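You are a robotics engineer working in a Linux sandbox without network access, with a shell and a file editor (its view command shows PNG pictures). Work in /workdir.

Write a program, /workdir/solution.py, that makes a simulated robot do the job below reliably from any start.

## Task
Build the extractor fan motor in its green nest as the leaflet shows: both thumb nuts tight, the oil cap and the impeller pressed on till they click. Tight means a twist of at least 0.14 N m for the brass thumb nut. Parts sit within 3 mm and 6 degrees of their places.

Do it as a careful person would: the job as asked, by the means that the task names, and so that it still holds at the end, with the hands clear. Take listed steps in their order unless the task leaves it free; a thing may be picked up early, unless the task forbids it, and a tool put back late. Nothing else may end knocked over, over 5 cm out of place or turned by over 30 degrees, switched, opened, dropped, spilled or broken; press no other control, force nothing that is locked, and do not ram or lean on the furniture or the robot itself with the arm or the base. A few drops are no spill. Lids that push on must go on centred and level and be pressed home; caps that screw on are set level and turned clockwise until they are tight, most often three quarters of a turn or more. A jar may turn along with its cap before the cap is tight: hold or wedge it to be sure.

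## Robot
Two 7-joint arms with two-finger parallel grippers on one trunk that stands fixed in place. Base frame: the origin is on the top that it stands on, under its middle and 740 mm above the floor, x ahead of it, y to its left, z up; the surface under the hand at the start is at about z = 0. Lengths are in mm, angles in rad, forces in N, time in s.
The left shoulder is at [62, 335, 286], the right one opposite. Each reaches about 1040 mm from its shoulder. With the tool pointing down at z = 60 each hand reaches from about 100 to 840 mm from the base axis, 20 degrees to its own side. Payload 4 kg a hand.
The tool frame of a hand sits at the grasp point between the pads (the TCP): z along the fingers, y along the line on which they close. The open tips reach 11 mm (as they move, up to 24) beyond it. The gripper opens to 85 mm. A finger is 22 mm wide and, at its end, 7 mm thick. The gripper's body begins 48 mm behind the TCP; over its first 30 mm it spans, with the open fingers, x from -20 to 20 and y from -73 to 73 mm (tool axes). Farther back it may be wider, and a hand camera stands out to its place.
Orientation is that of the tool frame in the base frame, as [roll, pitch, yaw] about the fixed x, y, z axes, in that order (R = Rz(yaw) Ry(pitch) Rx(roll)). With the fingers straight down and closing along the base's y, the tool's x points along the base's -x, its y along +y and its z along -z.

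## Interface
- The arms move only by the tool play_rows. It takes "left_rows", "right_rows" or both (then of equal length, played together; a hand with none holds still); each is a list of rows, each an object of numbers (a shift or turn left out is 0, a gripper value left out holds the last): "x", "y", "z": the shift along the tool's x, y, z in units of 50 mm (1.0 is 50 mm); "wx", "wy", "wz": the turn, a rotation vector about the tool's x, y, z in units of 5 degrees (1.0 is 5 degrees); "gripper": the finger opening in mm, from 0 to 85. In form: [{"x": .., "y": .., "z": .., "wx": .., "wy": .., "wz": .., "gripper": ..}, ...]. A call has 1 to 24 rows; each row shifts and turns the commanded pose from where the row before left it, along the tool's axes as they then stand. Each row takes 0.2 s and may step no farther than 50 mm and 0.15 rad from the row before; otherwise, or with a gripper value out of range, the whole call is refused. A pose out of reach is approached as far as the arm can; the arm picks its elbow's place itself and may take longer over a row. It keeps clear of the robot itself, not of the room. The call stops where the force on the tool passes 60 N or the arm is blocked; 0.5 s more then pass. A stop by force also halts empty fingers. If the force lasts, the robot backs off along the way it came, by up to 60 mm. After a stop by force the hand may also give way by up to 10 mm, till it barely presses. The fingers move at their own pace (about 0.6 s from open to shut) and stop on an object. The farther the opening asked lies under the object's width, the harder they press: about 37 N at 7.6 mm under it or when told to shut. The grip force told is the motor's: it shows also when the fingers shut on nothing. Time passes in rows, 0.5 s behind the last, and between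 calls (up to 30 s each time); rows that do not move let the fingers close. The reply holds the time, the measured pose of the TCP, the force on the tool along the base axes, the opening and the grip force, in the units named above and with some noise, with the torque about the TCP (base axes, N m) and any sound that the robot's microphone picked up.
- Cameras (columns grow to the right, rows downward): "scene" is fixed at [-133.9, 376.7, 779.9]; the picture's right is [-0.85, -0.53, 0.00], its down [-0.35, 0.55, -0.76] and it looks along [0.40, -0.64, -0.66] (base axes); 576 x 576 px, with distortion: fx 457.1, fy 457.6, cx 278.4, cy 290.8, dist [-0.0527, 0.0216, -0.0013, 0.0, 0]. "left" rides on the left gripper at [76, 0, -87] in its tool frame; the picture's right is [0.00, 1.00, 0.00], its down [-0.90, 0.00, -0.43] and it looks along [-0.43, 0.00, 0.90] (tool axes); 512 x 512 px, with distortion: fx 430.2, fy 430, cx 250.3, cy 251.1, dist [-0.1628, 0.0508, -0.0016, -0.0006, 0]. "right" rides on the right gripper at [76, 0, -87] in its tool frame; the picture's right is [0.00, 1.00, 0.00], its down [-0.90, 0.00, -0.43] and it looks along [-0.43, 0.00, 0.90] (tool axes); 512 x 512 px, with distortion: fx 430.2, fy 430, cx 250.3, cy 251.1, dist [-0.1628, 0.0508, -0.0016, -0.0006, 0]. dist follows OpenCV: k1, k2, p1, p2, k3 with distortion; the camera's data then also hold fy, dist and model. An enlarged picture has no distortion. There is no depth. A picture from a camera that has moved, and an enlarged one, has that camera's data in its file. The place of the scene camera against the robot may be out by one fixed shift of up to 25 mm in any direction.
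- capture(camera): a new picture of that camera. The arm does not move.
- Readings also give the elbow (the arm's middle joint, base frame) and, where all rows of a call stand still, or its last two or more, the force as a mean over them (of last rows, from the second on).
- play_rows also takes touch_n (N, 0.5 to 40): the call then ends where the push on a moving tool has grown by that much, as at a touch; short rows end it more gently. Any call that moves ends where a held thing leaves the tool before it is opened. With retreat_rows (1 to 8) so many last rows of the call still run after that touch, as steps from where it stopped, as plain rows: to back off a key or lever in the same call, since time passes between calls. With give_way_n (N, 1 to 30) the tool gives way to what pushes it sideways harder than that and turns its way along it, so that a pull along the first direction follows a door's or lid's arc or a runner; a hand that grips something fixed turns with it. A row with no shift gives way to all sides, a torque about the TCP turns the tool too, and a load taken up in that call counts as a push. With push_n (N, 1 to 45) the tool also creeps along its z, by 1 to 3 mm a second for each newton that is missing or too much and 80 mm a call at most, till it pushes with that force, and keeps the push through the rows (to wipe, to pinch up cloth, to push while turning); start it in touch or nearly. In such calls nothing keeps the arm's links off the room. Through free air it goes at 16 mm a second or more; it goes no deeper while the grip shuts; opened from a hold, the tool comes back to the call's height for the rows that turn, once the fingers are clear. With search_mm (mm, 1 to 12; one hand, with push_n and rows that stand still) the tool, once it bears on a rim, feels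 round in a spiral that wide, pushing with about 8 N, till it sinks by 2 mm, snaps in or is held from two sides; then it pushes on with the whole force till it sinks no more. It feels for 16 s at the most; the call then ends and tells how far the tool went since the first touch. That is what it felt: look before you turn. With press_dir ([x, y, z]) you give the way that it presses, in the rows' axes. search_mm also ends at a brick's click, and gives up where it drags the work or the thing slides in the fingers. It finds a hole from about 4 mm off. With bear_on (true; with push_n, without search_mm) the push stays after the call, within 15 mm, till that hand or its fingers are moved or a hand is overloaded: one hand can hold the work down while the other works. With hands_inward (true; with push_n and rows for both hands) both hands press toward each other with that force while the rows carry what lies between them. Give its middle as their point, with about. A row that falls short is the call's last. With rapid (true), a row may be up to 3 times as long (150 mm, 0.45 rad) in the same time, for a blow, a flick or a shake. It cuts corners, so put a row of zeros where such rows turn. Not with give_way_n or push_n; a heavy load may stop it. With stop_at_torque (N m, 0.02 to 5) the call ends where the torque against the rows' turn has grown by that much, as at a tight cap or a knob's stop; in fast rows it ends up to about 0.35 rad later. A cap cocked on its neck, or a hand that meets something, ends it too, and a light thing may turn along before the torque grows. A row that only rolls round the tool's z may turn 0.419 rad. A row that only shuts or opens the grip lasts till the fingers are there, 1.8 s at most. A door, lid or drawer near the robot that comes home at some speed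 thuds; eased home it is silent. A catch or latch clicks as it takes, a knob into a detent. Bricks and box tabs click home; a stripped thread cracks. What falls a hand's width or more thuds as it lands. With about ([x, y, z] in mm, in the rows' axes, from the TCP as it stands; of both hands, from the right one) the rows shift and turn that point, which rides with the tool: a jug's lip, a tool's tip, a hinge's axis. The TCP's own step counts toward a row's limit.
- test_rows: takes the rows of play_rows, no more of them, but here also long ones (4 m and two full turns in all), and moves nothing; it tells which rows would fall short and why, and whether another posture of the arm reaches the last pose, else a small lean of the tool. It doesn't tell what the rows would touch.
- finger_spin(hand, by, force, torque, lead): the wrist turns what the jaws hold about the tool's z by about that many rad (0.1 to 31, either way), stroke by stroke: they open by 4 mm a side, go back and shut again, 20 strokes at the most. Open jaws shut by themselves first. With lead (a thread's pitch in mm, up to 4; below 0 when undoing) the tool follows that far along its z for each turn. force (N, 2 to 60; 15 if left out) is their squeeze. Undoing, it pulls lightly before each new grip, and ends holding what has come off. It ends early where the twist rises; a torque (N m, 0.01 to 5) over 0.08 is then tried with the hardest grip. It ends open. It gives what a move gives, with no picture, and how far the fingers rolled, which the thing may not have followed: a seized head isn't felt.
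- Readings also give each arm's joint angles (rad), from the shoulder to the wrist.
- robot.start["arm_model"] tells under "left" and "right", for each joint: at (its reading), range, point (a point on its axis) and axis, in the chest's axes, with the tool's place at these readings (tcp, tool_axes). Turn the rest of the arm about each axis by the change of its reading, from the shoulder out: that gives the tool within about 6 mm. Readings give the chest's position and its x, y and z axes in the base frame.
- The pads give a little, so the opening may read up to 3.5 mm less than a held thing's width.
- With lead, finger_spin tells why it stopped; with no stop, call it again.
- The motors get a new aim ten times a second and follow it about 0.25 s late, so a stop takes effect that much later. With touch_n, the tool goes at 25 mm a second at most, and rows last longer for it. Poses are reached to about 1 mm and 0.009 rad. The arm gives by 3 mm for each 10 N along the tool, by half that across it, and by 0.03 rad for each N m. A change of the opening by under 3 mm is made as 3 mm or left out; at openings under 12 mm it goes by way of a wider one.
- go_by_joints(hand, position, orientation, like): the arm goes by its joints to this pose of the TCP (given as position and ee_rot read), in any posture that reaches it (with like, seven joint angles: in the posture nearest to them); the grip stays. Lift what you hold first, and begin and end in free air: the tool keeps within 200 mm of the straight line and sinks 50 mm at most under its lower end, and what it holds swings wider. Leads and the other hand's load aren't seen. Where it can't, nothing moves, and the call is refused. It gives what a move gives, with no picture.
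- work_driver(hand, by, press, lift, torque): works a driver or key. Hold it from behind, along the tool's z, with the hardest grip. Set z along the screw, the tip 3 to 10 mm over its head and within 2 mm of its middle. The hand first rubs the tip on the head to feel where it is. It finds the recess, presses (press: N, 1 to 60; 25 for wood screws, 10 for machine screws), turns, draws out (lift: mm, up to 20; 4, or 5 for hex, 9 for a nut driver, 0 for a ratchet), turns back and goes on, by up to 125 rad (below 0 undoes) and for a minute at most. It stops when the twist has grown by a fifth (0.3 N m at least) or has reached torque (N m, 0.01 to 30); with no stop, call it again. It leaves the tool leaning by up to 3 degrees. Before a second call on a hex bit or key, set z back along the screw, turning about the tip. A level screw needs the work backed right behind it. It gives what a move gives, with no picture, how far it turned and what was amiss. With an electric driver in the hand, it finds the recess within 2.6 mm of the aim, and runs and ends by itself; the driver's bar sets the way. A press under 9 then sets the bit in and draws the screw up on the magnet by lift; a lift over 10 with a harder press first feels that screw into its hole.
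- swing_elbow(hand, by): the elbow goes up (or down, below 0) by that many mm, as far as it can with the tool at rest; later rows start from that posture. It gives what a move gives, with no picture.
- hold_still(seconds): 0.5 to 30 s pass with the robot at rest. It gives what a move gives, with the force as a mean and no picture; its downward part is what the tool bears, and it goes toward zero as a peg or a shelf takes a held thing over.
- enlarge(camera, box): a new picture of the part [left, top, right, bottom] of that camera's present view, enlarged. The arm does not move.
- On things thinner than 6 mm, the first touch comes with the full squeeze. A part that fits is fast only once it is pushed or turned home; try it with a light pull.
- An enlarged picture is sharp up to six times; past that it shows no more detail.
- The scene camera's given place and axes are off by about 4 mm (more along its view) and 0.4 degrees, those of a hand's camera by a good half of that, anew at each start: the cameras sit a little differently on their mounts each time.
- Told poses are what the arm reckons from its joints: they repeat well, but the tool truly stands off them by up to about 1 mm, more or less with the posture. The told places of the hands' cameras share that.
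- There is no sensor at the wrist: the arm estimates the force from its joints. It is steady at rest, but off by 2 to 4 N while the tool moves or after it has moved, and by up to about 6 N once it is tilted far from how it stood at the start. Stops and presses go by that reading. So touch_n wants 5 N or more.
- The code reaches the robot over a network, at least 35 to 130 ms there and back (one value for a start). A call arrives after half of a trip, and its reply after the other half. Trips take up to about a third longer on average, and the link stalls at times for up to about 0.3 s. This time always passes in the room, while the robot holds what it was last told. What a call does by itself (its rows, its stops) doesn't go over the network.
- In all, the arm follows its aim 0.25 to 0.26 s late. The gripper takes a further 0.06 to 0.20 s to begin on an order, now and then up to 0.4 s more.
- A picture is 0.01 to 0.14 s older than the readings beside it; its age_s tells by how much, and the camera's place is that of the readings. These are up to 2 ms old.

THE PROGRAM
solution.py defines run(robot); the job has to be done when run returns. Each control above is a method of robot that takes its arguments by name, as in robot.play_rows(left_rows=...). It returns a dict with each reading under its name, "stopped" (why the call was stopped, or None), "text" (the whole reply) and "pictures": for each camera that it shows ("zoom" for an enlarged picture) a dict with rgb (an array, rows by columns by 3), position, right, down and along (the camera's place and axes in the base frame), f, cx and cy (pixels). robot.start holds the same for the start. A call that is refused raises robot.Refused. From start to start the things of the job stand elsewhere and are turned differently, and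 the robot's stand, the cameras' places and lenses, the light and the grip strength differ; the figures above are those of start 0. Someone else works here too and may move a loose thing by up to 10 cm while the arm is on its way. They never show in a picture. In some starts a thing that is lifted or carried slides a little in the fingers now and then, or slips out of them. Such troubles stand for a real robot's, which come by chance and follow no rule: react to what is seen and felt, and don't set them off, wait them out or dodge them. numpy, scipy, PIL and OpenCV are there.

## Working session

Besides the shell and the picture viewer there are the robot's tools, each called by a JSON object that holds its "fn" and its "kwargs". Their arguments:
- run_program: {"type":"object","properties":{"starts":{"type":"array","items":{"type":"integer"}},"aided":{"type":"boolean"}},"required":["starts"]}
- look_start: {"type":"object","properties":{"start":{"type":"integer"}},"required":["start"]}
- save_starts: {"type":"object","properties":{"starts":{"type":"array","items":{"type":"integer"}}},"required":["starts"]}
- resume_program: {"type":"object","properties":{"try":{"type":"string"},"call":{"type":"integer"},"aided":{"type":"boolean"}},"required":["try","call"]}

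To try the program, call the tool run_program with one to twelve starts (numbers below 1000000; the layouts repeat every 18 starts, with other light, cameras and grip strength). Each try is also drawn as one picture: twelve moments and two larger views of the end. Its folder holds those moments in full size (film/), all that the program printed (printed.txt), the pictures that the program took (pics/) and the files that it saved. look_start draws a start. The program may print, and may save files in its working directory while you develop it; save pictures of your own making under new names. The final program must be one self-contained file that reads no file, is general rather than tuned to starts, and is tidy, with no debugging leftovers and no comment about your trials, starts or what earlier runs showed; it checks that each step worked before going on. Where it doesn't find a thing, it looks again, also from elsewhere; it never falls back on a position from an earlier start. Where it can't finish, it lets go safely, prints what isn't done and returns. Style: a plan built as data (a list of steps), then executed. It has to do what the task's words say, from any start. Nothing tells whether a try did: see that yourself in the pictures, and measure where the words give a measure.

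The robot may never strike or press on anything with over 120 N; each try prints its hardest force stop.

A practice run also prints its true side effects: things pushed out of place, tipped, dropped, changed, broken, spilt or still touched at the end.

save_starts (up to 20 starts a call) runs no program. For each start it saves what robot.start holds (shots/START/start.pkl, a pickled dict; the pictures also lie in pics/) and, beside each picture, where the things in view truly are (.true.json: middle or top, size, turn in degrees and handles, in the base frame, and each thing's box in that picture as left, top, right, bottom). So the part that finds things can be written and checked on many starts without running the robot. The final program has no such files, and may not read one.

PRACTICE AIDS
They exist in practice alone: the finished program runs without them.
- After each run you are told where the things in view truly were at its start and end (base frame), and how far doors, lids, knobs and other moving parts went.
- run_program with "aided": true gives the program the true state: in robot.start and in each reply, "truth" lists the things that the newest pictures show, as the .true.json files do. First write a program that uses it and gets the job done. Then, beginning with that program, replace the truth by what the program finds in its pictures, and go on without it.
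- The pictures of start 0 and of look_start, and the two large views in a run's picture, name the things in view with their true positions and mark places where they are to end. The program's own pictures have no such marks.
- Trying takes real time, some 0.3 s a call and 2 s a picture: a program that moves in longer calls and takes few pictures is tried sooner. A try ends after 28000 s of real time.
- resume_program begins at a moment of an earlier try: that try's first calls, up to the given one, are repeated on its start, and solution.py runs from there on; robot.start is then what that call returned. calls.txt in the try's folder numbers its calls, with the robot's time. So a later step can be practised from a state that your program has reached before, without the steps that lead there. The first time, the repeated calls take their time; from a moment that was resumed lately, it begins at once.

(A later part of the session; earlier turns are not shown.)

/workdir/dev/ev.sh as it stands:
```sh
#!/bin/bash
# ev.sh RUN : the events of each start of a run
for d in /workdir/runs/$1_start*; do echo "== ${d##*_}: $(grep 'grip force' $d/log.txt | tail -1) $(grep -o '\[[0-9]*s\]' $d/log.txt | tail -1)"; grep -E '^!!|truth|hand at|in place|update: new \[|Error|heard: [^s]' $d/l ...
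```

{"fn": "run_program", "kwargs": {"starts": [108,109,110,111,114,116,123,125,131,136,141,142], "aided": true}}

```text
start 108: the program ran to its end; ended at 714 s after 422 calls; force stops 0; side effects: none; picture: runs/037_start108/film.png
truly, at the start (base frame, mm): studded bracket middle [230.0, 68.0, 36.0], turned 180.0 degrees; bronze bush middle [345.0, 81.0, 9.0], turned 72.0 degrees; stator core middle [280.0, -47.0, 8.0], turned -59.0 degrees; field coil middle [50.0, -159.0, 17.0], turned 110.0 degrees; small cage rotor middle [499.0, -333.0, 48.0], turned -114.0 degrees; shaft spacer middle [344.0, -300.0, 5.0], turned 107.0 degrees; bridge bracket middle [170.0, -193.0, 14.0], turned 86.0 degrees; bronze bush middle [178.0, -66.0, 9.0], turned 2.0 degrees; felt oil ring middle [380.0, -33.0, 4.0], turned 169.0 degrees; brass thumb nut middle [268.0, -268.0, 10.0], turned 167.0 degrees; brass thumb nut middle [432.0, -258.0, 10.0], turned 50.0 degrees; oil cap middle [236.0, -223.0, 10.0], turned -115.0 degrees; impeller middle [464.0, 6.0, 12.0], turned -167.0 degrees; rotor block middle [470.0, -105.0, 10.0], turned -90.0 degrees; extractor motor leaflet middle [642.0, -124.0, 133.0], turned -93.0 degrees; domed wire guard middle [355.0, 227.0, 30.0], turned -90.0 degrees
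truly, at the end (base frame, mm): studded bracket middle [325.0, -155.0, 46.0], turned -90.0 degrees; bronze bush middle [326.0, -155.0, 78.0], turned 70.0 degrees; stator core middle [338.0, -155.0, 44.0], turned -89.0 degrees; field coil middle [366.0, -155.0, 46.0], turned -89.0 degrees; small cage rotor middle [326.0, -155.0, 64.0], turned -99.0 degrees; shaft spacer middle [326.0, -154.0, 60.0], turned 132.0 degrees; bridge bracket middle [325.0, -155.0, 65.0], turned 91.0 degrees; felt oil ring middle [326.0, -155.0, 91.0], turned 122.0 degrees; brass thumb nut middle [325.0, -187.0, 81.0], turned 121.0 degrees; brass thumb nut middle [325.0, -123.0, 81.0], turned 72.0 degrees; oil cap middle [325.0, -155.0, 89.0], turned -97.0 degrees; impeller middle [324.0, -155.0, 111.0], turned -161.0 degrees; domed wire guard middle [355.0, 227.0, 30.0], turned -90.0 degrees; centre cap middle [200.0, 170.0, 10.0], turned -90.0 degrees; chrome trim ring middle [515.0, 210.0, 5.0], turned -90.0 degrees; yellow duster middle [471.0, -728.0, 21.0], its own corners [[562.0, -642.0, 1.0], [478.0, -707.0, 2.0], [535.0, -848.0, 1.0], [363.0, -685.0, 1.0]], 25% lying open

start 109: the program ran to its end; ended at 771 s after 447 calls; force stops 0; side effects: none; picture: runs/037_start109/film.png
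truly, at the start (base frame, mm): studded bracket middle [116.0, -162.0, 36.0], turned -87.0 degrees; bronze bush middle [372.0, 75.0, 9.0], turned 66.0 degrees; stator core middle [140.0, 11.0, 8.0], turned 77.0 degrees; field coil middle [257.0, 57.0, 17.0], turned -13.0 degrees; small cage rotor middle [325.0, 40.0, 48.0], turned 34.0 degrees; shaft spacer middle [73.0, -180.0, 5.0], turned 178.0 degrees; bridge bracket middle [259.0, -140.0, 14.0], turned -110.0 degrees; bronze bush middle [165.0, -200.0, 9.0], turned 96.0 degrees; felt oil ring middle [135.0, -310.0, 4.0], turned 73.0 degrees; brass thumb nut middle [227.0, -229.0, 10.0], turned 35.0 degrees; brass thumb nut middle [185.0, -251.0, 10.0], turned 153.0 degrees; oil cap middle [268.0, -20.0, 10.0], turned 164.0 degrees; impeller middle [420.0, -302.0, 12.0], turned -53.0 degrees; extractor motor leaflet middle [618.0, -159.0, 133.0], turned -92.0 degrees; rotor block middle [470.0, -105.0, 10.0], turned -90.0 degrees; yellow duster middle [471.0, -728.0, 21.0], its own corners [[562.0, -642.0, 1.0], [478.0, -707.0, 2.0], [535.0, -848.0, 1.0], [363.0, -685.0, 1.0]], 25% lying open
truly, at the end (base frame, mm): studded bracket middle [325.0, -155.0, 46.0], turned -90.0 degrees; stator core middle [338.0, -155.0, 44.0], turned -90.0 degrees; field coil middle [367.0, -156.0, 46.0], turned -90.0 degrees; small cage rotor middle [326.0, -155.0, 64.0], turned -10.0 degrees; bridge bracket middle [326.0, -155.0, 65.0], turned -90.0 degrees; brass thumb nut middle [325.0, -187.0, 81.0], turned 35.0 degrees; brass thumb nut middle [325.0, -123.0, 81.0], turned 101.0 degrees; oil cap middle [326.0, -155.0, 89.0], turned 173.0 degrees; impeller middle [327.0, -156.0, 111.0], turned -17.0 degrees; domed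 wire guard middle [355.0, 227.0, 30.0], turned -90.0 degrees; centre cap middle [200.0, 170.0, 10.0], turned -90.0 degrees; chrome trim ring middle [515.0, 210.0, 5.0], turned -90.0 degrees; yellow duster middle [471.0, -728.0, 21.0], its own corners [[562.0, -642.0, 1.0], [478.0, -707.0, 2.0], [535.0, -848.0, 1.0], [363.0, -685.0, 1.0]], 25% lying open

start 110: the program ran to its end; ended at 806 s after 455 calls; force stops 0; side effects: none; picture: runs/037_start110/film.png
truly, at the start (base frame, mm): studded bracket middle [164.0, -342.0, 36.0], turned 17.0 degrees; bronze bush middle [258.0, -24.0, 9.0], turned 55.0 degrees; stator core middle [525.0, -31.0, 8.0], turned 154.0 degrees; field coil middle [156.0, 2.0, 17.0], turned 130.0 degrees; small cage rotor middle [340.0, -33.0, 48.0], turned -31.0 degrees; shaft spacer middle [243.0, -130.0, 5.0], turned -16.0 degrees; bridge bracket middle [315.0, -346.0, 14.0], turned -112.0 degrees; bronze bush middle [583.0, -233.0, 9.0], turned -19.0 degrees; felt oil ring middle [351.0, -110.0, 4.0], turned -131.0 degrees; brass thumb nut middle [236.0, -346.0, 10.0], turned -162.0 degrees; brass thumb nut middle [294.0, -184.0, 10.0], turned -109.0 degrees; oil cap middle [183.0, -153.0, 10.0], turned -20.0 degrees; impeller middle [441.0, -369.0, 12.0], turned 85.0 degrees; rotor block middle [520.0, -155.0, 10.0], turned -90.0 degrees; yellow duster middle [521.0, -778.0, 21.0], its own corners [[612.0, -693.0, 1.0], [528.0, -757.0, 2.0], [584.0, -899.0, 1.0], [413.0, -735.0, 1.0]], 25% lying open; centre cap middle [250.0, 120.0, 10.0], turned -90.0 degrees
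truly, at the end (base frame, mm): studded bracket middle [375.0, -205.0, 46.0], turned 90.0 degrees; bronze bush middle [375.0, -205.0, 78.0], turned 45.0 degrees; stator core middle [388.0, -206.0, 44.0], turned -90.0 degrees; field coil middle [416.0, -206.0, 46.0], turned -89.0 degrees; small cage rotor middle [375.0, -206.0, 64.0], turned -76.0 degrees; shaft spacer middle [375.0, -206.0, 60.0], turned -16.0 degrees; bridge bracket middle [375.0, -206.0, 65.0], turned -90.0 degrees; felt oil ring middle [375.0, -205.0, 91.0], turned 151.0 degrees; brass thumb nut middle [375.0, -173.0, 81.0], turned -84.0 degrees; brass thumb nut middle [375.0, -237.0, 81.0], turned -110.0 degrees; oil cap middle [375.0, -206.0, 89.0], turned 0.0 degrees; impeller middle [374.0, -204.0, 111.0], turned 127.0 degrees; push-on retainer middle [250.0, 288.0, 8.0], turned -90.0 degrees; push-on retainer middle [250.0, 241.0, 8.0], turned -90.0 degrees; domed wire guard middle [405.0, 177.0, 30.0], turned -90.0 degrees; push-on retainer middle [250.0, 335.0, 8.0], turned -90.0 degrees

start 111: the program ran to its end; ended at 740 s after 449 calls; force stops 0; side effects: none; picture: runs/037_start111/film.png
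truly, at the start (base frame, mm): studded bracket middle [148.0, -13.0, 36.0], turned 46.0 degrees; bronze bush middle [271.0, -252.0, 9.0], turned 53.0 degrees; stator core middle [302.0, -47.0, 8.0], turned 164.0 degrees; field coil middle [155.0, -247.0, 17.0], turned 86.0 degrees; small cage rotor middle [541.0, 30.0, 48.0], turned -87.0 degrees; shaft spacer middle [494.0, -208.0, 5.0], turned 98.0 degrees; bridge bracket middle [162.0, -390.0, 14.0], turned -10.0 degrees; bronze bush middle [514.0, -242.0, 9.0], turned 93.0 degrees; felt oil ring middle [411.0, -372.0, 4.0], turned -12.0 degrees; brass thumb nut middle [187.0, -330.0, 10.0], turned -97.0 degrees; brass thumb nut middle [330.0, -267.0, 10.0], turned -113.0 degrees; oil cap middle [363.0, -335.0, 10.0], turned 156.0 degrees; impeller middle [505.0, -324.0, 12.0], turned -149.0 degrees; extractor motor leaflet middle [714.0, -172.0, 133.0], turned -90.0 degrees; yellow duster middle [521.0, -778.0, 21.0], its own corners [[612.0, -692.0, 1.0], [528.0, -757.0, 2.0], [585.0, -898.0, 1.0], [413.0, -735.0, 1.0]], 25% lying open; rotor block middle [520.0, -155.0, 10.0], turned -90.0 degrees
truly, at the end (base frame, mm): studded bracket middle [375.0, -205.0, 46.0], turned -90.0 degrees; stator core middle [388.0, -205.0, 44.0], turned -90.0 degrees; field coil middle [417.0, -204.0, 46.0], turned -89.0 degrees; small cage rotor middle [375.0, -205.0, 64.0], turned -46.0 degrees; shaft spacer middle [376.0, -205.0, 60.0], turned 20.0 degrees; bridge bracket middle [375.0, -205.0, 65.0], turned 90.0 degrees; bronze bush middle [375.0, -205.0, 78.0], turned 74.0 degrees; brass thumb nut middle [375.0, -173.0, 81.0], turned -79.0 degrees; brass thumb nut middle [375.0, -237.0, 81.0], turned -75.0 degrees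; oil cap middle [375.0, -205.0, 89.0], turned -146.0 degrees; impeller middle [374.0, -205.0, 111.0], turned -161.0 degrees; push-on retainer middle [250.0, 288.0, 8.0], turned -90.0 degrees; domed wire guard middle [405.0, 177.0, 30.0], turned -90.0 degrees; push-on retainer middle [250.0, 241.0, 8.0], turned -90.0 degrees; push-on retainer middle [250.0, 335.0, 8.0], turned -90.0 degrees; push-on retainer middle [250.0, 194.0, 8.0], turned -90.0 degrees

start 114: the program ran to its end; ended at 1387 s after 709 calls; force stops 0; side effects: pole felt is still touched; picture: runs/037_start114/film.png
truly, at the start (base frame, mm): studded bracket middle [283.0, -88.0, 36.0], turned 68.0 degrees; bronze bush middle [249.0, -376.0, 9.0], turned 117.0 degrees; stator core middle [371.0, -90.0, 8.0], turned -114.0 degrees; field coil middle [205.0, -224.0, 17.0], turned -121.0 degrees; small cage rotor middle [539.0, -158.0, 48.0], turned -35.0 degrees; shaft spacer middle [286.0, -292.0, 5.0], turned -177.0 degrees; bridge bracket middle [386.0, -208.0, 14.0], turned 40.0 degrees; bronze bush middle [120.0, -412.0, 9.0], turned 148.0 degrees; felt oil ring middle [479.0, -353.0, 4.0], turned -178.0 degrees; brass thumb nut middle [355.0, -448.0, 10.0], turned -178.0 degrees; brass thumb nut middle [555.0, -355.0, 10.0], turned -25.0 degrees; oil cap middle [151.0, -352.0, 10.0], turned 103.0 degrees; impeller middle [532.0, -440.0, 12.0], turned -167.0 degrees; domed wire guard middle [405.0, 77.0, 30.0], turned -90.0 degrees; centre cap middle [250.0, 20.0, 10.0], turned -90.0 degrees; push-on retainer middle [250.0, 94.0, 8.0], turned -90.0 degrees
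truly, at the end (base frame, mm): studded bracket middle [375.0, -305.0, 46.0], turned 90.0 degrees; stator core middle [388.0, -305.0, 44.0], turned -89.0 degrees; field coil middle [417.0, -304.0, 46.0], turned -89.0 degrees; small cage rotor middle [376.0, -305.0, 64.0], turned 32.0 degrees; shaft spacer middle [376.0, -306.0, 60.0], turned 71.0 degrees; bridge bracket middle [376.0, -305.0, 65.0], turned -89.0 degrees; bronze bush middle [375.0, -305.0, 78.0], turned -156.0 degrees; felt oil ring middle [279.0, -139.0, 41.0], turned 176.0 degrees; brass thumb nut middle [375.0, -337.0, 81.0], turned 73.0 degrees; brass thumb nut middle [375.0, -273.0, 81.0], turned 65.0 degrees; oil cap middle [151.0, -352.0, 10.0], turned 103.0 degrees; impeller middle [532.0, -440.0, 12.0], turned -167.0 degrees; centre cap middle [250.0, 20.0, 10.0], turned -90.0 degrees; push-on retainer middle [250.0, 94.0, 8.0], turned -90.0 degrees; domed wire guard middle [405.0, 77.0, 30.0], turned -90.0 degrees; push-on retainer middle [250.0, 141.0, 8.0], turned -90.0 degrees
CRASH
Stopped: out of time.
CRASH

start 116: the program ran to its end; ended at 666 s after 413 calls; force stops 0; side effects: none; picture: runs/037_start116/film.png
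truly, at the start (base frame, mm): studded bracket middle [230.0, 25.0, 36.0], turned 94.0 degrees; bronze bush middle [161.0, -101.0, 9.0], turned 169.0 degrees; stator core middle [98.0, -189.0, 8.0], turned -111.0 degrees; field coil middle [460.0, 52.0, 17.0], turned 6.0 degrees; small cage rotor middle [426.0, -12.0, 48.0], turned 71.0 degrees; shaft spacer middle [343.0, 18.0, 5.0], turned -3.0 degrees; bridge bracket middle [203.0, -225.0, 14.0], turned -92.0 degrees; bronze bush middle [311.0, -305.0, 9.0], turned -105.0 degrees; felt oil ring middle [490.0, -347.0, 4.0], turned 140.0 degrees; brass thumb nut middle [226.0, -140.0, 10.0], turned -94.0 degrees; brass thumb nut middle [307.0, -44.0, 10.0], turned 76.0 degrees; oil cap middle [265.0, -185.0, 10.0], turned -88.0 degrees; impeller middle [482.0, -231.0, 12.0], turned -93.0 degrees; extractor motor leaflet middle [652.0, -127.0, 133.0], turned -91.0 degrees; rotor block middle [470.0, -105.0, 10.0], turned -90.0 degrees; chrome trim ring middle [515.0, 210.0, 5.0], turned -90.0 degrees
truly, at the end (base frame, mm): studded bracket middle [325.0, -154.0, 46.0], turned 90.0 degrees; stator core middle [338.0, -155.0, 44.0], turned -90.0 degrees; field coil middle [366.0, -155.0, 46.0], turned -90.0 degrees; small cage rotor middle [325.0, -155.0, 64.0], turned 22.0 degrees; bridge bracket middle [325.0, -155.0, 65.0], turned -90.0 degrees; brass thumb nut middle [325.0, -186.0, 81.0], turned -111.0 degrees; brass thumb nut middle [325.0, -122.0, 81.0], turned 32.0 degrees; oil cap middle [325.0, -155.0, 89.0], turned 42.0 degrees; impeller middle [325.0, -156.0, 111.0], turned -89.0 degrees; domed wire guard middle [355.0, 227.0, 30.0], turned -90.0 degrees; push-on retainer middle [200.0, 291.0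, 8.0], turned -90.0 degrees; push-on retainer middle [200.0, 244.0, 8.0], turned -90.0 degrees; centre cap middle [200.0, 170.0, 10.0], turned -90.0 degrees; small fan motor middle [511.0, 320.0, 60.0], turned -90.0 degrees; chrome trim ring middle [515.0, 210.0, 5.0], turned -90.0 degrees; yellow duster middle [471.0, -728.0, 21.0], its own corners [[562.0, -642.0, 1.0], [478.0, -707.0, 2.0], [535.0, -848.0, 1.0], [363.0, -685.0, 1.0]], 25% lying open

start 123: the program ran to its end; ended at 1436 s after 795 calls; force stops 0; side effects: none; picture: runs/037_start123/film.png
truly, at the start (base frame, mm): studded bracket middle [288.0, -51.0, 36.0], turned -7.0 degrees; bronze bush middle [153.0, 73.0, 9.0], turned 53.0 degrees; stator core middle [106.0, -156.0, 8.0], turned -172.0 degrees; field coil middle [405.0, 20.0, 17.0], turned 21.0 degrees; small cage rotor middle [214.0, -131.0, 48.0], turned 0.0 degrees; shaft spacer middle [258.0, -157.0, 5.0], turned 64.0 degrees; bridge bracket middle [125.0, -251.0, 14.0], turned -15.0 degrees; bronze bush middle [241.0, 104.0, 9.0], turned -82.0 degrees; felt oil ring middle [413.0, -144.0, 4.0], turned 159.0 degrees; brass thumb nut middle [350.0, -257.0, 10.0], turned -142.0 degrees; brass thumb nut middle [368.0, -355.0, 10.0], turned 176.0 degrees; oil cap middle [212.0, -268.0, 10.0], turned -87.0 degrees; impeller middle [448.0, -238.0, 12.0], turned -37.0 degrees; extractor motor leaflet middle [645.0, -125.0, 133.0], turned -95.0 degrees; yellow duster middle [471.0, -728.0, 21.0], its own corners [[562.0, -642.0, 1.0], [478.0, -707.0, 2.0], [535.0, -848.0, 1.0], [363.0, -685.0, 1.0]], 25% lying open; rotor block middle [470.0, -105.0, 10.0], turned -90.0 degrees
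truly, at the end (base frame, mm): studded bracket middle [325.0, -155.0, 46.0], turned 90.0 degrees; stator core middle [338.0, -155.0, 44.0], turned -90.0 degrees; field coil middle [367.0, -155.0, 46.0], turned -89.0 degrees; small cage rotor middle [326.0, -155.0, 64.0], turned -30.0 degrees; bridge bracket middle [326.0, -155.0, 65.0], turned -90.0 degrees; felt oil ring middle [326.0, -155.0, 91.0], turned 146.0 degrees; brass thumb nut middle [325.0, -123.0, 81.0], turned 152.0 degrees; brass thumb nut middle [325.0, -187.0, 81.0], turned 24.0 degrees; oil cap middle [326.0, -155.0, 88.0], turned -28.0 degrees; impeller middle [327.0, -155.0, 111.0], turned -17.0 degrees; domed wire guard middle [355.0, 227.0, 30.0], turned -90.0 degrees; push-on retainer middle [200.0, 338.0, 8.0], turned -90.0 degrees; centre cap middle [200.0, 170.0, 10.0], turned -90.0 degrees; push-on retainer middle [200.0, 385.0, 8.0], turned -90.0 degrees; chrome trim ring middle [515.0, 210.0, 5.0], turned -90.0 degrees; yellow duster middle [471.0, -728.0, 21.0], its own corners [[562.0, -642.0, 1.0], [478.0, -707.0, 2.0], [535.0, -848.0, 1.0], [363.0, -685.0, 1.0]], 25% lying open

start 125: the program ran to its end; ended at 708 s after 435 calls; force stops 0; side effects: none; picture: runs/037_start125/film.png
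truly, at the start (base frame, mm): studded bracket middle [210.0, -83.0, 36.0], turned -58.0 degrees; bronze bush middle [390.0, -36.0, 9.0], turned -175.0 degrees; stator core middle [518.0, -49.0, 8.0], turned -24.0 degrees; field coil middle [296.0, 9.0, 17.0], turned -27.0 degrees; small cage rotor middle [493.0, -252.0, 48.0], turned 49.0 degrees; shaft spacer middle [460.0, 29.0, 5.0], turned 73.0 degrees; bridge bracket middle [237.0, -227.0, 14.0], turned -65.0 degrees; bronze bush middle [303.0, -357.0, 9.0], turned 85.0 degrees; felt oil ring middle [373.0, -109.0, 4.0], turned -43.0 degrees; brass thumb nut middle [399.0, -373.0, 10.0], turned 6.0 degrees; brass thumb nut middle [226.0, -332.0, 10.0], turned 74.0 degrees; oil cap middle [169.0, -364.0, 10.0], turned -56.0 degrees; impeller middle [508.0, -347.0, 12.0], turned 96.0 degrees; extractor motor leaflet middle [710.0, -186.0, 133.0], turned -90.0 degrees; rotor block middle [520.0, -155.0, 10.0], turned -90.0 degrees; chrome trim ring middle [565.0, 160.0, 5.0], turned -90.0 degrees
truly, at the end (base frame, mm): studded bracket middle [375.0, -205.0, 46.0], turned -90.0 degrees; stator core middle [388.0, -204.0, 44.0], turned -90.0 degrees; field coil middle [416.0, -204.0, 46.0], turned -89.0 degrees; small cage rotor middle [376.0, -204.0, 64.0], turned 34.0 degrees; shaft spacer middle [375.0, -205.0, 60.0], turned 93.0 degrees; bridge bracket middle [375.0, -204.0, 65.0], turned -90.0 degrees; brass thumb nut middle [375.0, -237.0, 81.0], turned 55.0 degrees; brass thumb nut middle [375.0, -173.0, 81.0], turned 98.0 degrees; oil cap middle [375.0, -204.0, 89.0], turned -89.0 degrees; impeller middle [375.0, -203.0, 111.0], turned 126.0 degrees; domed wire guard middle [405.0, 177.0, 30.0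], turned -90.0 degrees; small fan motor middle [561.0, 270.0, 60.0], turned -90.0 degrees

start 131: the program ran to its end; ended at 770 s after 467 calls; force stops 0; side effects: none; picture: runs/037_start131/film.png
truly, at the start (base frame, mm): studded bracket middle [277.0, -209.0, 36.0], turned 66.0 degrees; bronze bush middle [485.0, -297.0, 9.0], turned 93.0 degrees; stator core middle [201.0, -428.0, 8.0], turned -131.0 degrees; field coil middle [355.0, -246.0, 17.0], turned 9.0 degrees; small cage rotor middle [340.0, -510.0, 48.0], turned -70.0 degrees; shaft spacer middle [417.0, -277.0, 5.0], turned -59.0 degrees; bridge bracket middle [332.0, -569.0, 14.0], turned 10.0 degrees; bronze bush middle [286.0, -350.0, 9.0], turned -16.0 degrees; felt oil ring middle [189.0, -577.0, 4.0], turned -129.0 degrees; brass thumb nut middle [465.0, -482.0, 10.0], turned -21.0 degrees; brass thumb nut middle [100.0, -572.0, 10.0], turned 144.0 degrees; oil cap middle [107.0, -470.0, 10.0], turned 80.0 degrees; impeller middle [513.0, -495.0, 12.0], turned -91.0 degrees; small fan motor middle [561.0, 70.0, 60.0], turned -90.0 degrees; chrome trim ring middle [565.0, -40.0, 5.0], turned -90.0 degrees; domed wire guard middle [405.0, -23.0, 30.0], turned -90.0 degrees
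truly, at the end (base frame, mm): studded bracket middle [375.0, -404.0, 46.0], turned 90.0 degrees; stator core middle [388.0, -404.0, 44.0], turned -89.0 degrees; field coil middle [416.0, -403.0, 46.0], turned -89.0 degrees; small cage rotor middle [375.0, -404.0, 64.0], turned -36.0 degrees; bridge bracket middle [375.0, -404.0, 65.0], turned -89.0 degrees; brass thumb nut middle [375.0, -372.0, 81.0], turned 143.0 degrees; brass thumb nut middle [375.0, -436.0, 81.0], turned 114.0 degrees; oil cap middle [375.0, -404.0, 89.0], turned 74.0 degrees; impeller middle [375.0, -406.0, 111.0], turned -88.0 degrees; steel clamp disc middle [250.0, 265.0, 6.0], turned -90.0 degrees; propeller hub middle [250.0, 345.0, 7.0], turned -90.0 degrees; push-on retainer middle [250.0, 135.0, 8.0], turned -90.0 degrees; dished wire guard middle [405.0, 433.0, 27.0], turned -90.0 degrees; push-on retainer middle [250.0, 88.0, 8.0], turned -90.0 degrees

start 136: the program ran to its end; ended at 10 s after 4 calls; force stops 0; side effects: pressed on wallx+ with the arm or base; picture: runs/037_start136/film.png
truly, at the start (base frame, mm): studded bracket middle [206.0, -378.0, 36.0], turned -143.0 degrees; bronze bush middle [259.0, -567.0, 9.0], turned -14.0 degrees; stator core middle [438.0, -591.0, 8.0], turned 159.0 degrees; field coil middle [416.0, -360.0, 17.0], turned 121.0 degrees; small cage rotor middle [323.0, -365.0, 48.0], turned 5.0 degrees; shaft spacer middle [246.0, -618.0, 5.0], turned 117.0 degrees; bridge bracket middle [45.0, -639.0, 14.0], turned 118.0 degrees; bronze bush middle [210.0, -293.0, 9.0], turned -36.0 degrees; felt oil ring middle [97.0, -547.0, 4.0], turned -23.0 degrees; brass thumb nut middle [511.0, -716.0, 10.0], turned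 -89.0 degrees; brass thumb nut middle [210.0, -536.0, 10.0], turned 109.0 degrees; oil cap middle [222.0, -714.0, 10.0], turned 141.0 degrees; impeller middle [419.0, -710.0, 12.0], turned -105.0 degrees; small fan motor middle [511.0, -80.0, 60.0], turned -90.0 degrees; cabin fan leaflet middle [679.0, 55.0, 133.0], turned -90.0 degrees; motor shell middle [511.0, 35.0, 20.0], turned -90.0 degrees
truly, at the end (base frame, mm): studded bracket middle [206.0, -378.0, 36.0], turned -143.0 degrees; bronze bush middle [259.0, -567.0, 9.0], turned -14.0 degrees; stator core middle [438.0, -591.0, 8.0], turned 159.0 degrees; field coil middle [416.0, -360.0, 17.0], turned 121.0 degrees; small cage rotor middle [323.0, -365.0, 48.0], turned 5.0 degrees; shaft spacer middle [246.0, -618.0, 5.0], turned 117.0 degrees; bridge bracket middle [45.0, -639.0, 14.0], turned 118.0 degrees; bronze bush middle [210.0, -293.0, 9.0], turned -36.0 degrees; felt oil ring middle [97.0, -547.0, 4.0], turned -23.0 degrees; brass thumb nut middle [511.0, -716.0, 10.0], turned -89.0 degrees; brass thumb nut middle [210.0, -536.0, 10.0], turned 109.0 degrees; oil cap middle [222.0, -714.0, 10.0], turned 141.0 degrees; impeller middle [419.0, -710.0, 12.0], turned -105.0 degrees; dished wire guard middle [355.0, 283.0, 27.0], turned -90.0 degrees; propeller hub middle [200.0, 195.0, 7.0], turned -90.0 degrees; vane rack middle [513.0, 255.0, 10.0], turned -90.0 degrees
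Stopped: the left arm was stopped: stopped in row 24 (left hand): the arm was blocked (upp
Not built in: studded bracket, lower bush, stator core, field coil, rotor, spacer, bridge

start 141: the program ran to its end; ended at 38 s after 29 calls; force stops 0; side effects: none; picture: runs/037_start141/film.png
truly, at the start (base frame, mm): studded bracket middle [288.0, -51.0, 36.0], turned -7.0 degrees; bronze bush middle [153.0, 73.0, 9.0], turned 53.0 degrees; stator core middle [106.0, -156.0, 8.0], turned -172.0 degrees; field coil middle [405.0, 20.0, 17.0], turned 21.0 degrees; small cage rotor middle [214.0, -131.0, 48.0], turned 0.0 degrees; shaft spacer middle [258.0, -157.0, 5.0], turned 64.0 degrees; bridge bracket middle [125.0, -251.0, 14.0], turned -15.0 degrees; bronze bush middle [241.0, 104.0, 9.0], turned -82.0 degrees; felt oil ring middle [413.0, -144.0, 4.0], turned 159.0 degrees; brass thumb nut middle [350.0, -257.0, 10.0], turned -142.0 degrees; brass thumb nut middle [368.0, -355.0, 10.0], turned 176.0 degrees; oil cap middle [212.0, -268.0, 10.0], turned -87.0 degrees; impeller middle [448.0, -238.0, 12.0], turned -37.0 degrees; rotor block middle [470.0, -105.0, 10.0], turned -90.0 degrees; extractor motor leaflet middle [645.0, -125.0, 133.0], turned -95.0 degrees; domed wire guard middle [355.0, 227.0, 30.0], turned -90.0 degrees
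truly, at the end (base frame, mm): studded bracket middle [288.0, -51.0, 36.0], turned -7.0 degrees; bronze bush middle [153.0, 73.0, 9.0], turned 53.0 degrees; stator core middle [106.0, -156.0, 8.0], turned -172.0 degrees; field coil middle [405.0, 20.0, 17.0], turned 21.0 degrees; small cage rotor middle [214.0, -131.0, 48.0], turned 0.0 degrees; shaft spacer middle [258.0, -157.0, 5.0], turned 64.0 degrees; bridge bracket middle [125.0, -251.0, 14.0], turned -15.0 degrees; bronze bush middle [241.0, 104.0, 9.0], turned -82.0 degrees; felt oil ring middle [413.0, -144.0, 4.0], turned 159.0 degrees; brass thumb nut middle [350.0, -257.0, 10.0], turned -142.0 degrees; brass thumb nut middle [368.0, -355.0, 10.0], turned 176.0 degrees; oil cap middle [212.0, -268.0, 10.0], turned -87.0 degrees; impeller middle [448.0, -238.0, 12.0], turned -37.0 degrees; domed wire guard middle [355.0, 227.0, 30.0], turned -90.0 degrees; push-on retainer middle [200.0, 291.0, 8.0], turned -90.0 degrees; push-on retainer middle [200.0, 244.0, 8.0], turned -90.0 degrees
Stopped: the right arm fell short of its aim.
Not built in: studded bracket, lower bush, stator core, field coil, rotor, spacer, bridge

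start 142: the program ran to its end; ended at 741 s after 451 calls; force stops 0; side effects: none; picture: runs/037_start142/film.png
truly, at the start (base frame, mm): studded bracket middle [302.0, -135.0, 36.0], turned -134.0 degrees; bronze bush middle [484.0, -199.0, 9.0], turned -94.0 degrees; stator core middle [171.0, -276.0, 8.0], turned -102.0 degrees; field coil middle [297.0, -270.0, 17.0], turned -4.0 degrees; small cage rotor middle [409.0, -491.0, 48.0], turned 56.0 degrees; shaft spacer middle [226.0, -78.0, 5.0], turned 119.0 degrees; bridge bracket middle [292.0, -421.0, 14.0], turned 101.0 degrees; bronze bush middle [551.0, -329.0, 9.0], turned -56.0 degrees; felt oil ring middle [413.0, -177.0, 4.0], turned 45.0 degrees; brass thumb nut middle [307.0, -518.0, 10.0], turned 161.0 degrees; brass thumb nut middle [439.0, -380.0, 11.0], turned 167.0 degrees; oil cap middle [232.0, -355.0, 10.0], turned -155.0 degrees; impeller middle [527.0, -423.0, 12.0], turned -132.0 degrees; chrome trim ring middle [565.0, 60.0, 5.0], turned -90.0 degrees; domed wire guard middle [405.0, 77.0, 30.0], turned -90.0 degrees; rotor block middle [520.0, -255.0, 10.0], turned -90.0 degrees
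truly, at the end (base frame, mm): studded bracket middle [375.0, -305.0, 46.0], turned -90.0 degrees; bronze bush middle [375.0, -305.0, 22.0], turned 18.0 degrees; stator core middle [388.0, -305.0, 44.0], turned -90.0 degrees; field coil middle [416.0, -305.0, 46.0], turned -90.0 degrees; small cage rotor middle [375.0, -305.0, 64.0], turned 78.0 degrees; bridge bracket middle [375.0, -305.0, 65.0], turned 90.0 degrees; bronze bush middle [375.0, -305.0, 78.0], turned 55.0 degrees; felt oil ring middle [375.0, -305.0, 91.0], turned 27.0 degrees; brass thumb nut middle [375.0, -273.0, 81.0], turned -152.0 degrees; brass thumb nut middle [375.0, -337.0, 81.0], turned 74.0 degrees; oil cap middle [375.0, -305.0, 89.0], turned -103.0 degrees; impeller middle [375.0, -307.0, 111.0], turned -89.0 degrees; domed wire guard middle [405.0, 77.0, 30.0], turned -90.0 degrees; push-on retainer middle [250.0, 94.0, 8.0], turned -90.0 degrees
```

```bash
cd /workdir && dev/ev.sh 037; grep -h calibrate runs/037*/log.txt | awk '{print $3}' | sort | tr '\n' ' '
```

```text
== start108:    grip force 32.7 [970s]
!! The motor is built.
== start109:    grip force 34.5 [1022s]
!! The motor is built.
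== start110:    grip force 42.9 [1058s]
  update: new [] gone [] missing ['field coil']
!! The motor is built.
== start111:    grip force 42.3 [950s]
!! The motor is built.
== start114:    grip force 35.6 [1574s]
!! rotor: the right arm was stopped: stopped in row 5 (right hand): the held thing left the tool; the commanded pose is now the measured one
   hand at [ 493.5 -214.5  116.1]
  update: new [] gone [] missing ['rotor']
   truth {('small cage rotor', 481.0, -196.0, 14.0, 90)}
!! rotor: the left arm was stopped: stopped in row 5 (left hand): the held thing left the tool; the commanded pose is now the measured one
   hand at [ 459.6 -199.5   54.3]
   truth {('small cage rotor', 478.0, -197.0, 14.0, 90)}
!! felt ring: the right arm was stopped: stopped in row 6 (right hand): the held thing left the tool; the commanded pose is now the measured one
   hand at [ 432.4 -326.9  138.3]
  update: new [('felt ring', [449.0, -340.0, 5.0], 0)] gone [] missing []
   truth {('felt oil ring', 449.0, -340.0, 4.0, 0)}
!! felt ring: the right arm was stopped: stopped in row 7 (right hand): the held thing left the tool; the commanded pose is now the measured one
   hand at [ 388.8 -144.2   67.3]
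  update: new [('felt ring', [405.0, -150.0, 4.0], 0)] gone [] missing []
   truth {('felt oil ring', 404.0, -151.0, 4.0, 180), ('chrome trim ring', 565.0, 60.0, 5.0, 0)}
!! felt ring: the felt ring will not lie so that it can be taken
   hand at [ 335.2 -109.7   88. ]
    if time.time() - _truth.get('t0', time.time()) > 620 or time.time() - _t0 > 2500: raise RuntimeError('out of time')
RuntimeError: out of time
!! Stopped: out of time.
== start116:    grip force 27.3 [920s]
!! The motor is built.
== start123:    grip force 42.1 [1672s]
  t=97.0 heard: thud
!! lower bush: the right arm was stopped: stopped in row 22 (right hand): the held thing left the tool; the commanded pose is now the measured one
   hand at [ 327.1 -154.9  102. ]
  update: new [('bronze bush', [261.0, -147.0, 7.0], 179), ('shaft spacer', [244.0, -162.0, 4.0], 0)] gone ['shaft spacer'] missing []
   truth {('bronze bush', 260.0, -146.0, 9.0, 180), ('bronze bush', 153.0, 73.0, 9.0, 0)}
!! lower bush: the left arm was stopped: stopped in row 5 (left hand): the held thing left the tool; the commanded pose is now the measured one
   hand at [154.2  73.3  59.5]
  update: new [('bronze bush', [155.0, 74.0, 8.0], 0)] gone [] missing []
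   truth {('bronze bush', 260.0, -146.0, 9.0, 180), ('bronze bush', 154.0, 74.0, 9.0, 0)}
!! first thumb nut: the right arm was stopped: stopped in row 7 (right hand): the held thing left the tool; the commanded pose is now the measured one
   hand at [ 333.  -201.5  140. ]
  update: new [] gone [] missing ['thumb nut']
   truth {('brass thumb nut', 368.0, -355.0, 10.0, 0), ('brass thumb nut', 343.0, -270.0, 10.0, 90)}
!! first thumb nut: the right arm was stopped: stopped in row 5 (right hand): the held thing left the tool; the commanded pose is now the measured one
   hand at [ 367.7 -355.9   59.5]
   truth {('brass thumb nut', 343.0, -270.0, 10.0, 90), ('brass thumb nut', 373.0, -374.0, 10.0, 90)}
!! first thumb nut: the right arm was stopped: stopped in row 17 (right hand): the held thing left the tool; the commanded pose is now the measured one
   hand at [ 368.8 -361.6   70.6]
   truth {('brass thumb nut', 297.0, -346.0, 10.0, 90), ('brass thumb nut', 343.0, -270.0, 10.0, 90)}
!! second thumb nut: the right arm was stopped: stopped in row 5 (right hand): the held thing left the tool; the commanded pose is now the measured one
   hand at [ 344.3 -269.2   54.6]
   truth {('brass thumb nut', 325.0, -187.0, 81.0, 0), ('brass thumb nut', 339.0, -277.0, 10.0, 62)}
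!! second thumb nut: the fingers did not close on the thumb nut as they should
   hand at [ 348.6 -358.8   62.1]
   truth {('brass thumb nut', 311.0, -342.0, 10.0, 90), ('brass thumb nut', 325.0, -187.0, 81.0, 0)}
   hand at [248.8 -63.3  79.6]
  update: new [('thumb nut', [220.0, -46.0, 9.0], 0)] gone [] missing []
   truth {('brass thumb nut', 325.0, -187.0, 81.0, 0), ('brass thumb nut', 219.0, -46.0, 10.0, 0)}
!! The motor is built.
== start125:    grip force 38.6 [958s]
!! The motor is built.
== start131:    grip force 34.3 [1027s]
  update: new [('thumb nut', [348.0, -427.0, 10.0], 0)] gone [] missing []
!! The motor is built.
== start136:  [0s]
!! Stopped: the left arm was stopped: stopped in row 24 (left hand): the arm was blocked (upper arm on something outside); the commanded pose is now the measured one.
!! Not built in: studded bracket, lower bush, stator core, field coil, rotor, spacer, bridge bracket, first thumb nut, second thumb nut, upper bush, felt ring, oil cap, i
== start141:  [0s]
!! Stopped: the right arm fell short of its aim.
!! Not built in: studded bracket, lower bush, stator core, field coil, rotor, spacer, bridge bracket, first thumb nut, second thumb nut, upper bush, felt ring, oil cap, i
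== start142:    grip force 31.8 [1048s]
!! The motor is built.
0.92 0.92 0.93 0.93 0.94 0.94 0.94 0.94 0.95 0.95 0.95 0.95 0.95 0.95 0.95 0.95 0.96 0.96 0.96 0.97 0.97 0.97 
```

```bash
cd /workdir && cat runs/037_start136/calls.txt; cat runs/037_start136/log.txt | cut -c1-200; tail -12 runs/037_start141/calls.txt; cat runs/037_start141/log.txt | cut -c1-200
```

```text
1 6.0 s play_rows
2 7.2 s play_rows
3 8.4 s play_rows
4 9.7 s play_rows
prepare  [0s]
  t=6.0 row 24 (left hand): the arm was blocked (upper arm on something outside)
!! Stopped: the left arm was stopped: stopped in row 24 (left hand): the arm was blocked (upper arm on something outside); the commanded pose is now the measured one.
  t=7.2 row 3 (left hand): the arm was blocked (upper arm on something outside)
  t=8.4 row 3 (left hand): the arm was blocked (upper arm on something outside)
  t=9.7 row 3 (left hand): the arm was blocked (upper arm on something outside)
!! Not built in: studded bracket, lower bush, stator core, field coil, rotor, spacer, bridge bracket, first thumb nut, second thumb nut, upper bush, felt ring, oil cap, impeller.
18 20.5 s enlarge
19 22.9 s play_rows
20 24.6 s swing_elbow
21 24.6 s enlarge
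22 24.7 s enlarge
23 27.5 s play_rows
24 28.6 s swing_elbow
25 28.7 s enlarge
26 28.7 s enlarge
27 30.4 s play_rows
28 35.4 s play_rows
29 37.8 s swing_elbow
prepare  [0s]
   calibrate right 0.94 [-2.04  1.84 -2.69]
   calibrate left 0.97 [-2.   -2.11 -0.83]
!! Stopped: the right arm fell short of its aim.
!! Not built in: studded bracket, lower bush, stator core, field coil, rotor, spacer, bridge bracket, first thumb nut, second thumb nut, upper bush, felt ring, oil cap, impeller.
```

View /workdir/runs/037_start136/film.png

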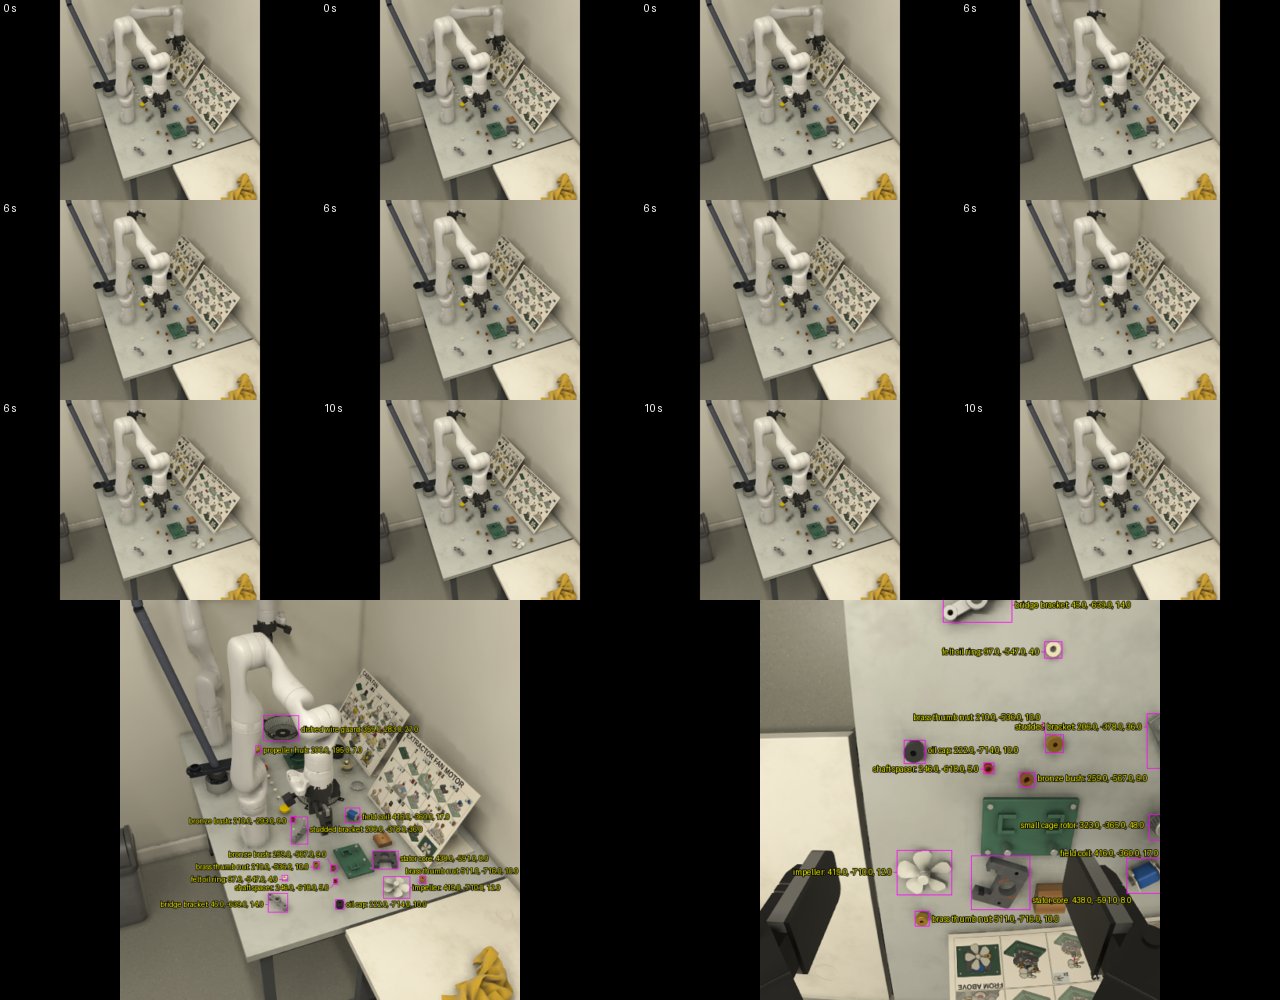

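{"fn": "save_starts", "kwargs": {"starts": [136,141,100,118,154,172,190,208,226,244,262,280,298,316,334,352,370,388,406,424]}}

```text
shots/136: start.pkl, pics/000_scene.true.json, pics/000_right.true.json, pics/000_left.true.json
shots/141: start.pkl, pics/000_scene.true.json, pics/000_right.true.json, pics/000_left.true.json
shots/100: start.pkl, pics/000_scene.true.json, pics/000_right.true.json, pics/000_left.true.json
shots/118: start.pkl, pics/000_scene.true.json, pics/000_right.true.json, pics/000_left.true.json
shots/154: start.pkl, pics/000_scene.true.json, pics/000_right.true.json, pics/000_left.true.json
shots/172: start.pkl, pics/000_scene.true.json, pics/000_right.true.json, pics/000_left.true.json
shots/190: start.pkl, pics/000_scene.true.json, pics/000_right.true.json, pics/000_left.true.json
shots/208: start.pkl, pics/000_scene.true.json, pics/000_right.true.json, pics/000_left.true.json
shots/226: start.pkl, pics/000_scene.true.json, pics/000_right.true.json, pics/000_left.true.json
shots/244: start.pkl, pics/000_scene.true.json, pics/000_right.true.json, pics/000_left.true.json
shots/262: start.pkl, pics/000_scene.true.json, pics/000_right.true.json, pics/000_left.true.json
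shots/280: start.pkl, pics/000_scene.true.json, pics/000_right.true.json, pics/000_left.true.json
shots/298: start.pkl, pics/000_scene.true.json, pics/000_right.true.json, pics/000_left.true.json
shots/316: start.pkl, pics/000_scene.true.json, pics/000_right.true.json, pics/000_left.true.json
shots/334: start.pkl, pics/000_scene.true.json, pics/000_right.true.json, pics/000_left.true.json
shots/352: start.pkl, pics/000_scene.true.json, pics/000_right.true.json, pics/000_left.true.json
shots/370: start.pkl, pics/000_scene.true.json, pics/000_right.true.json, pics/000_left.true.json
shots/388: start.pkl, pics/000_scene.true.json, pics/000_right.true.json, pics/000_left.true.json
shots/406: start.pkl, pics/000_scene.true.json, pics/000_right.true.json, pics/000_left.true.json
shots/424: start.pkl, pics/000_scene.true.json, pics/000_right.true.json, pics/000_left.true.json
```

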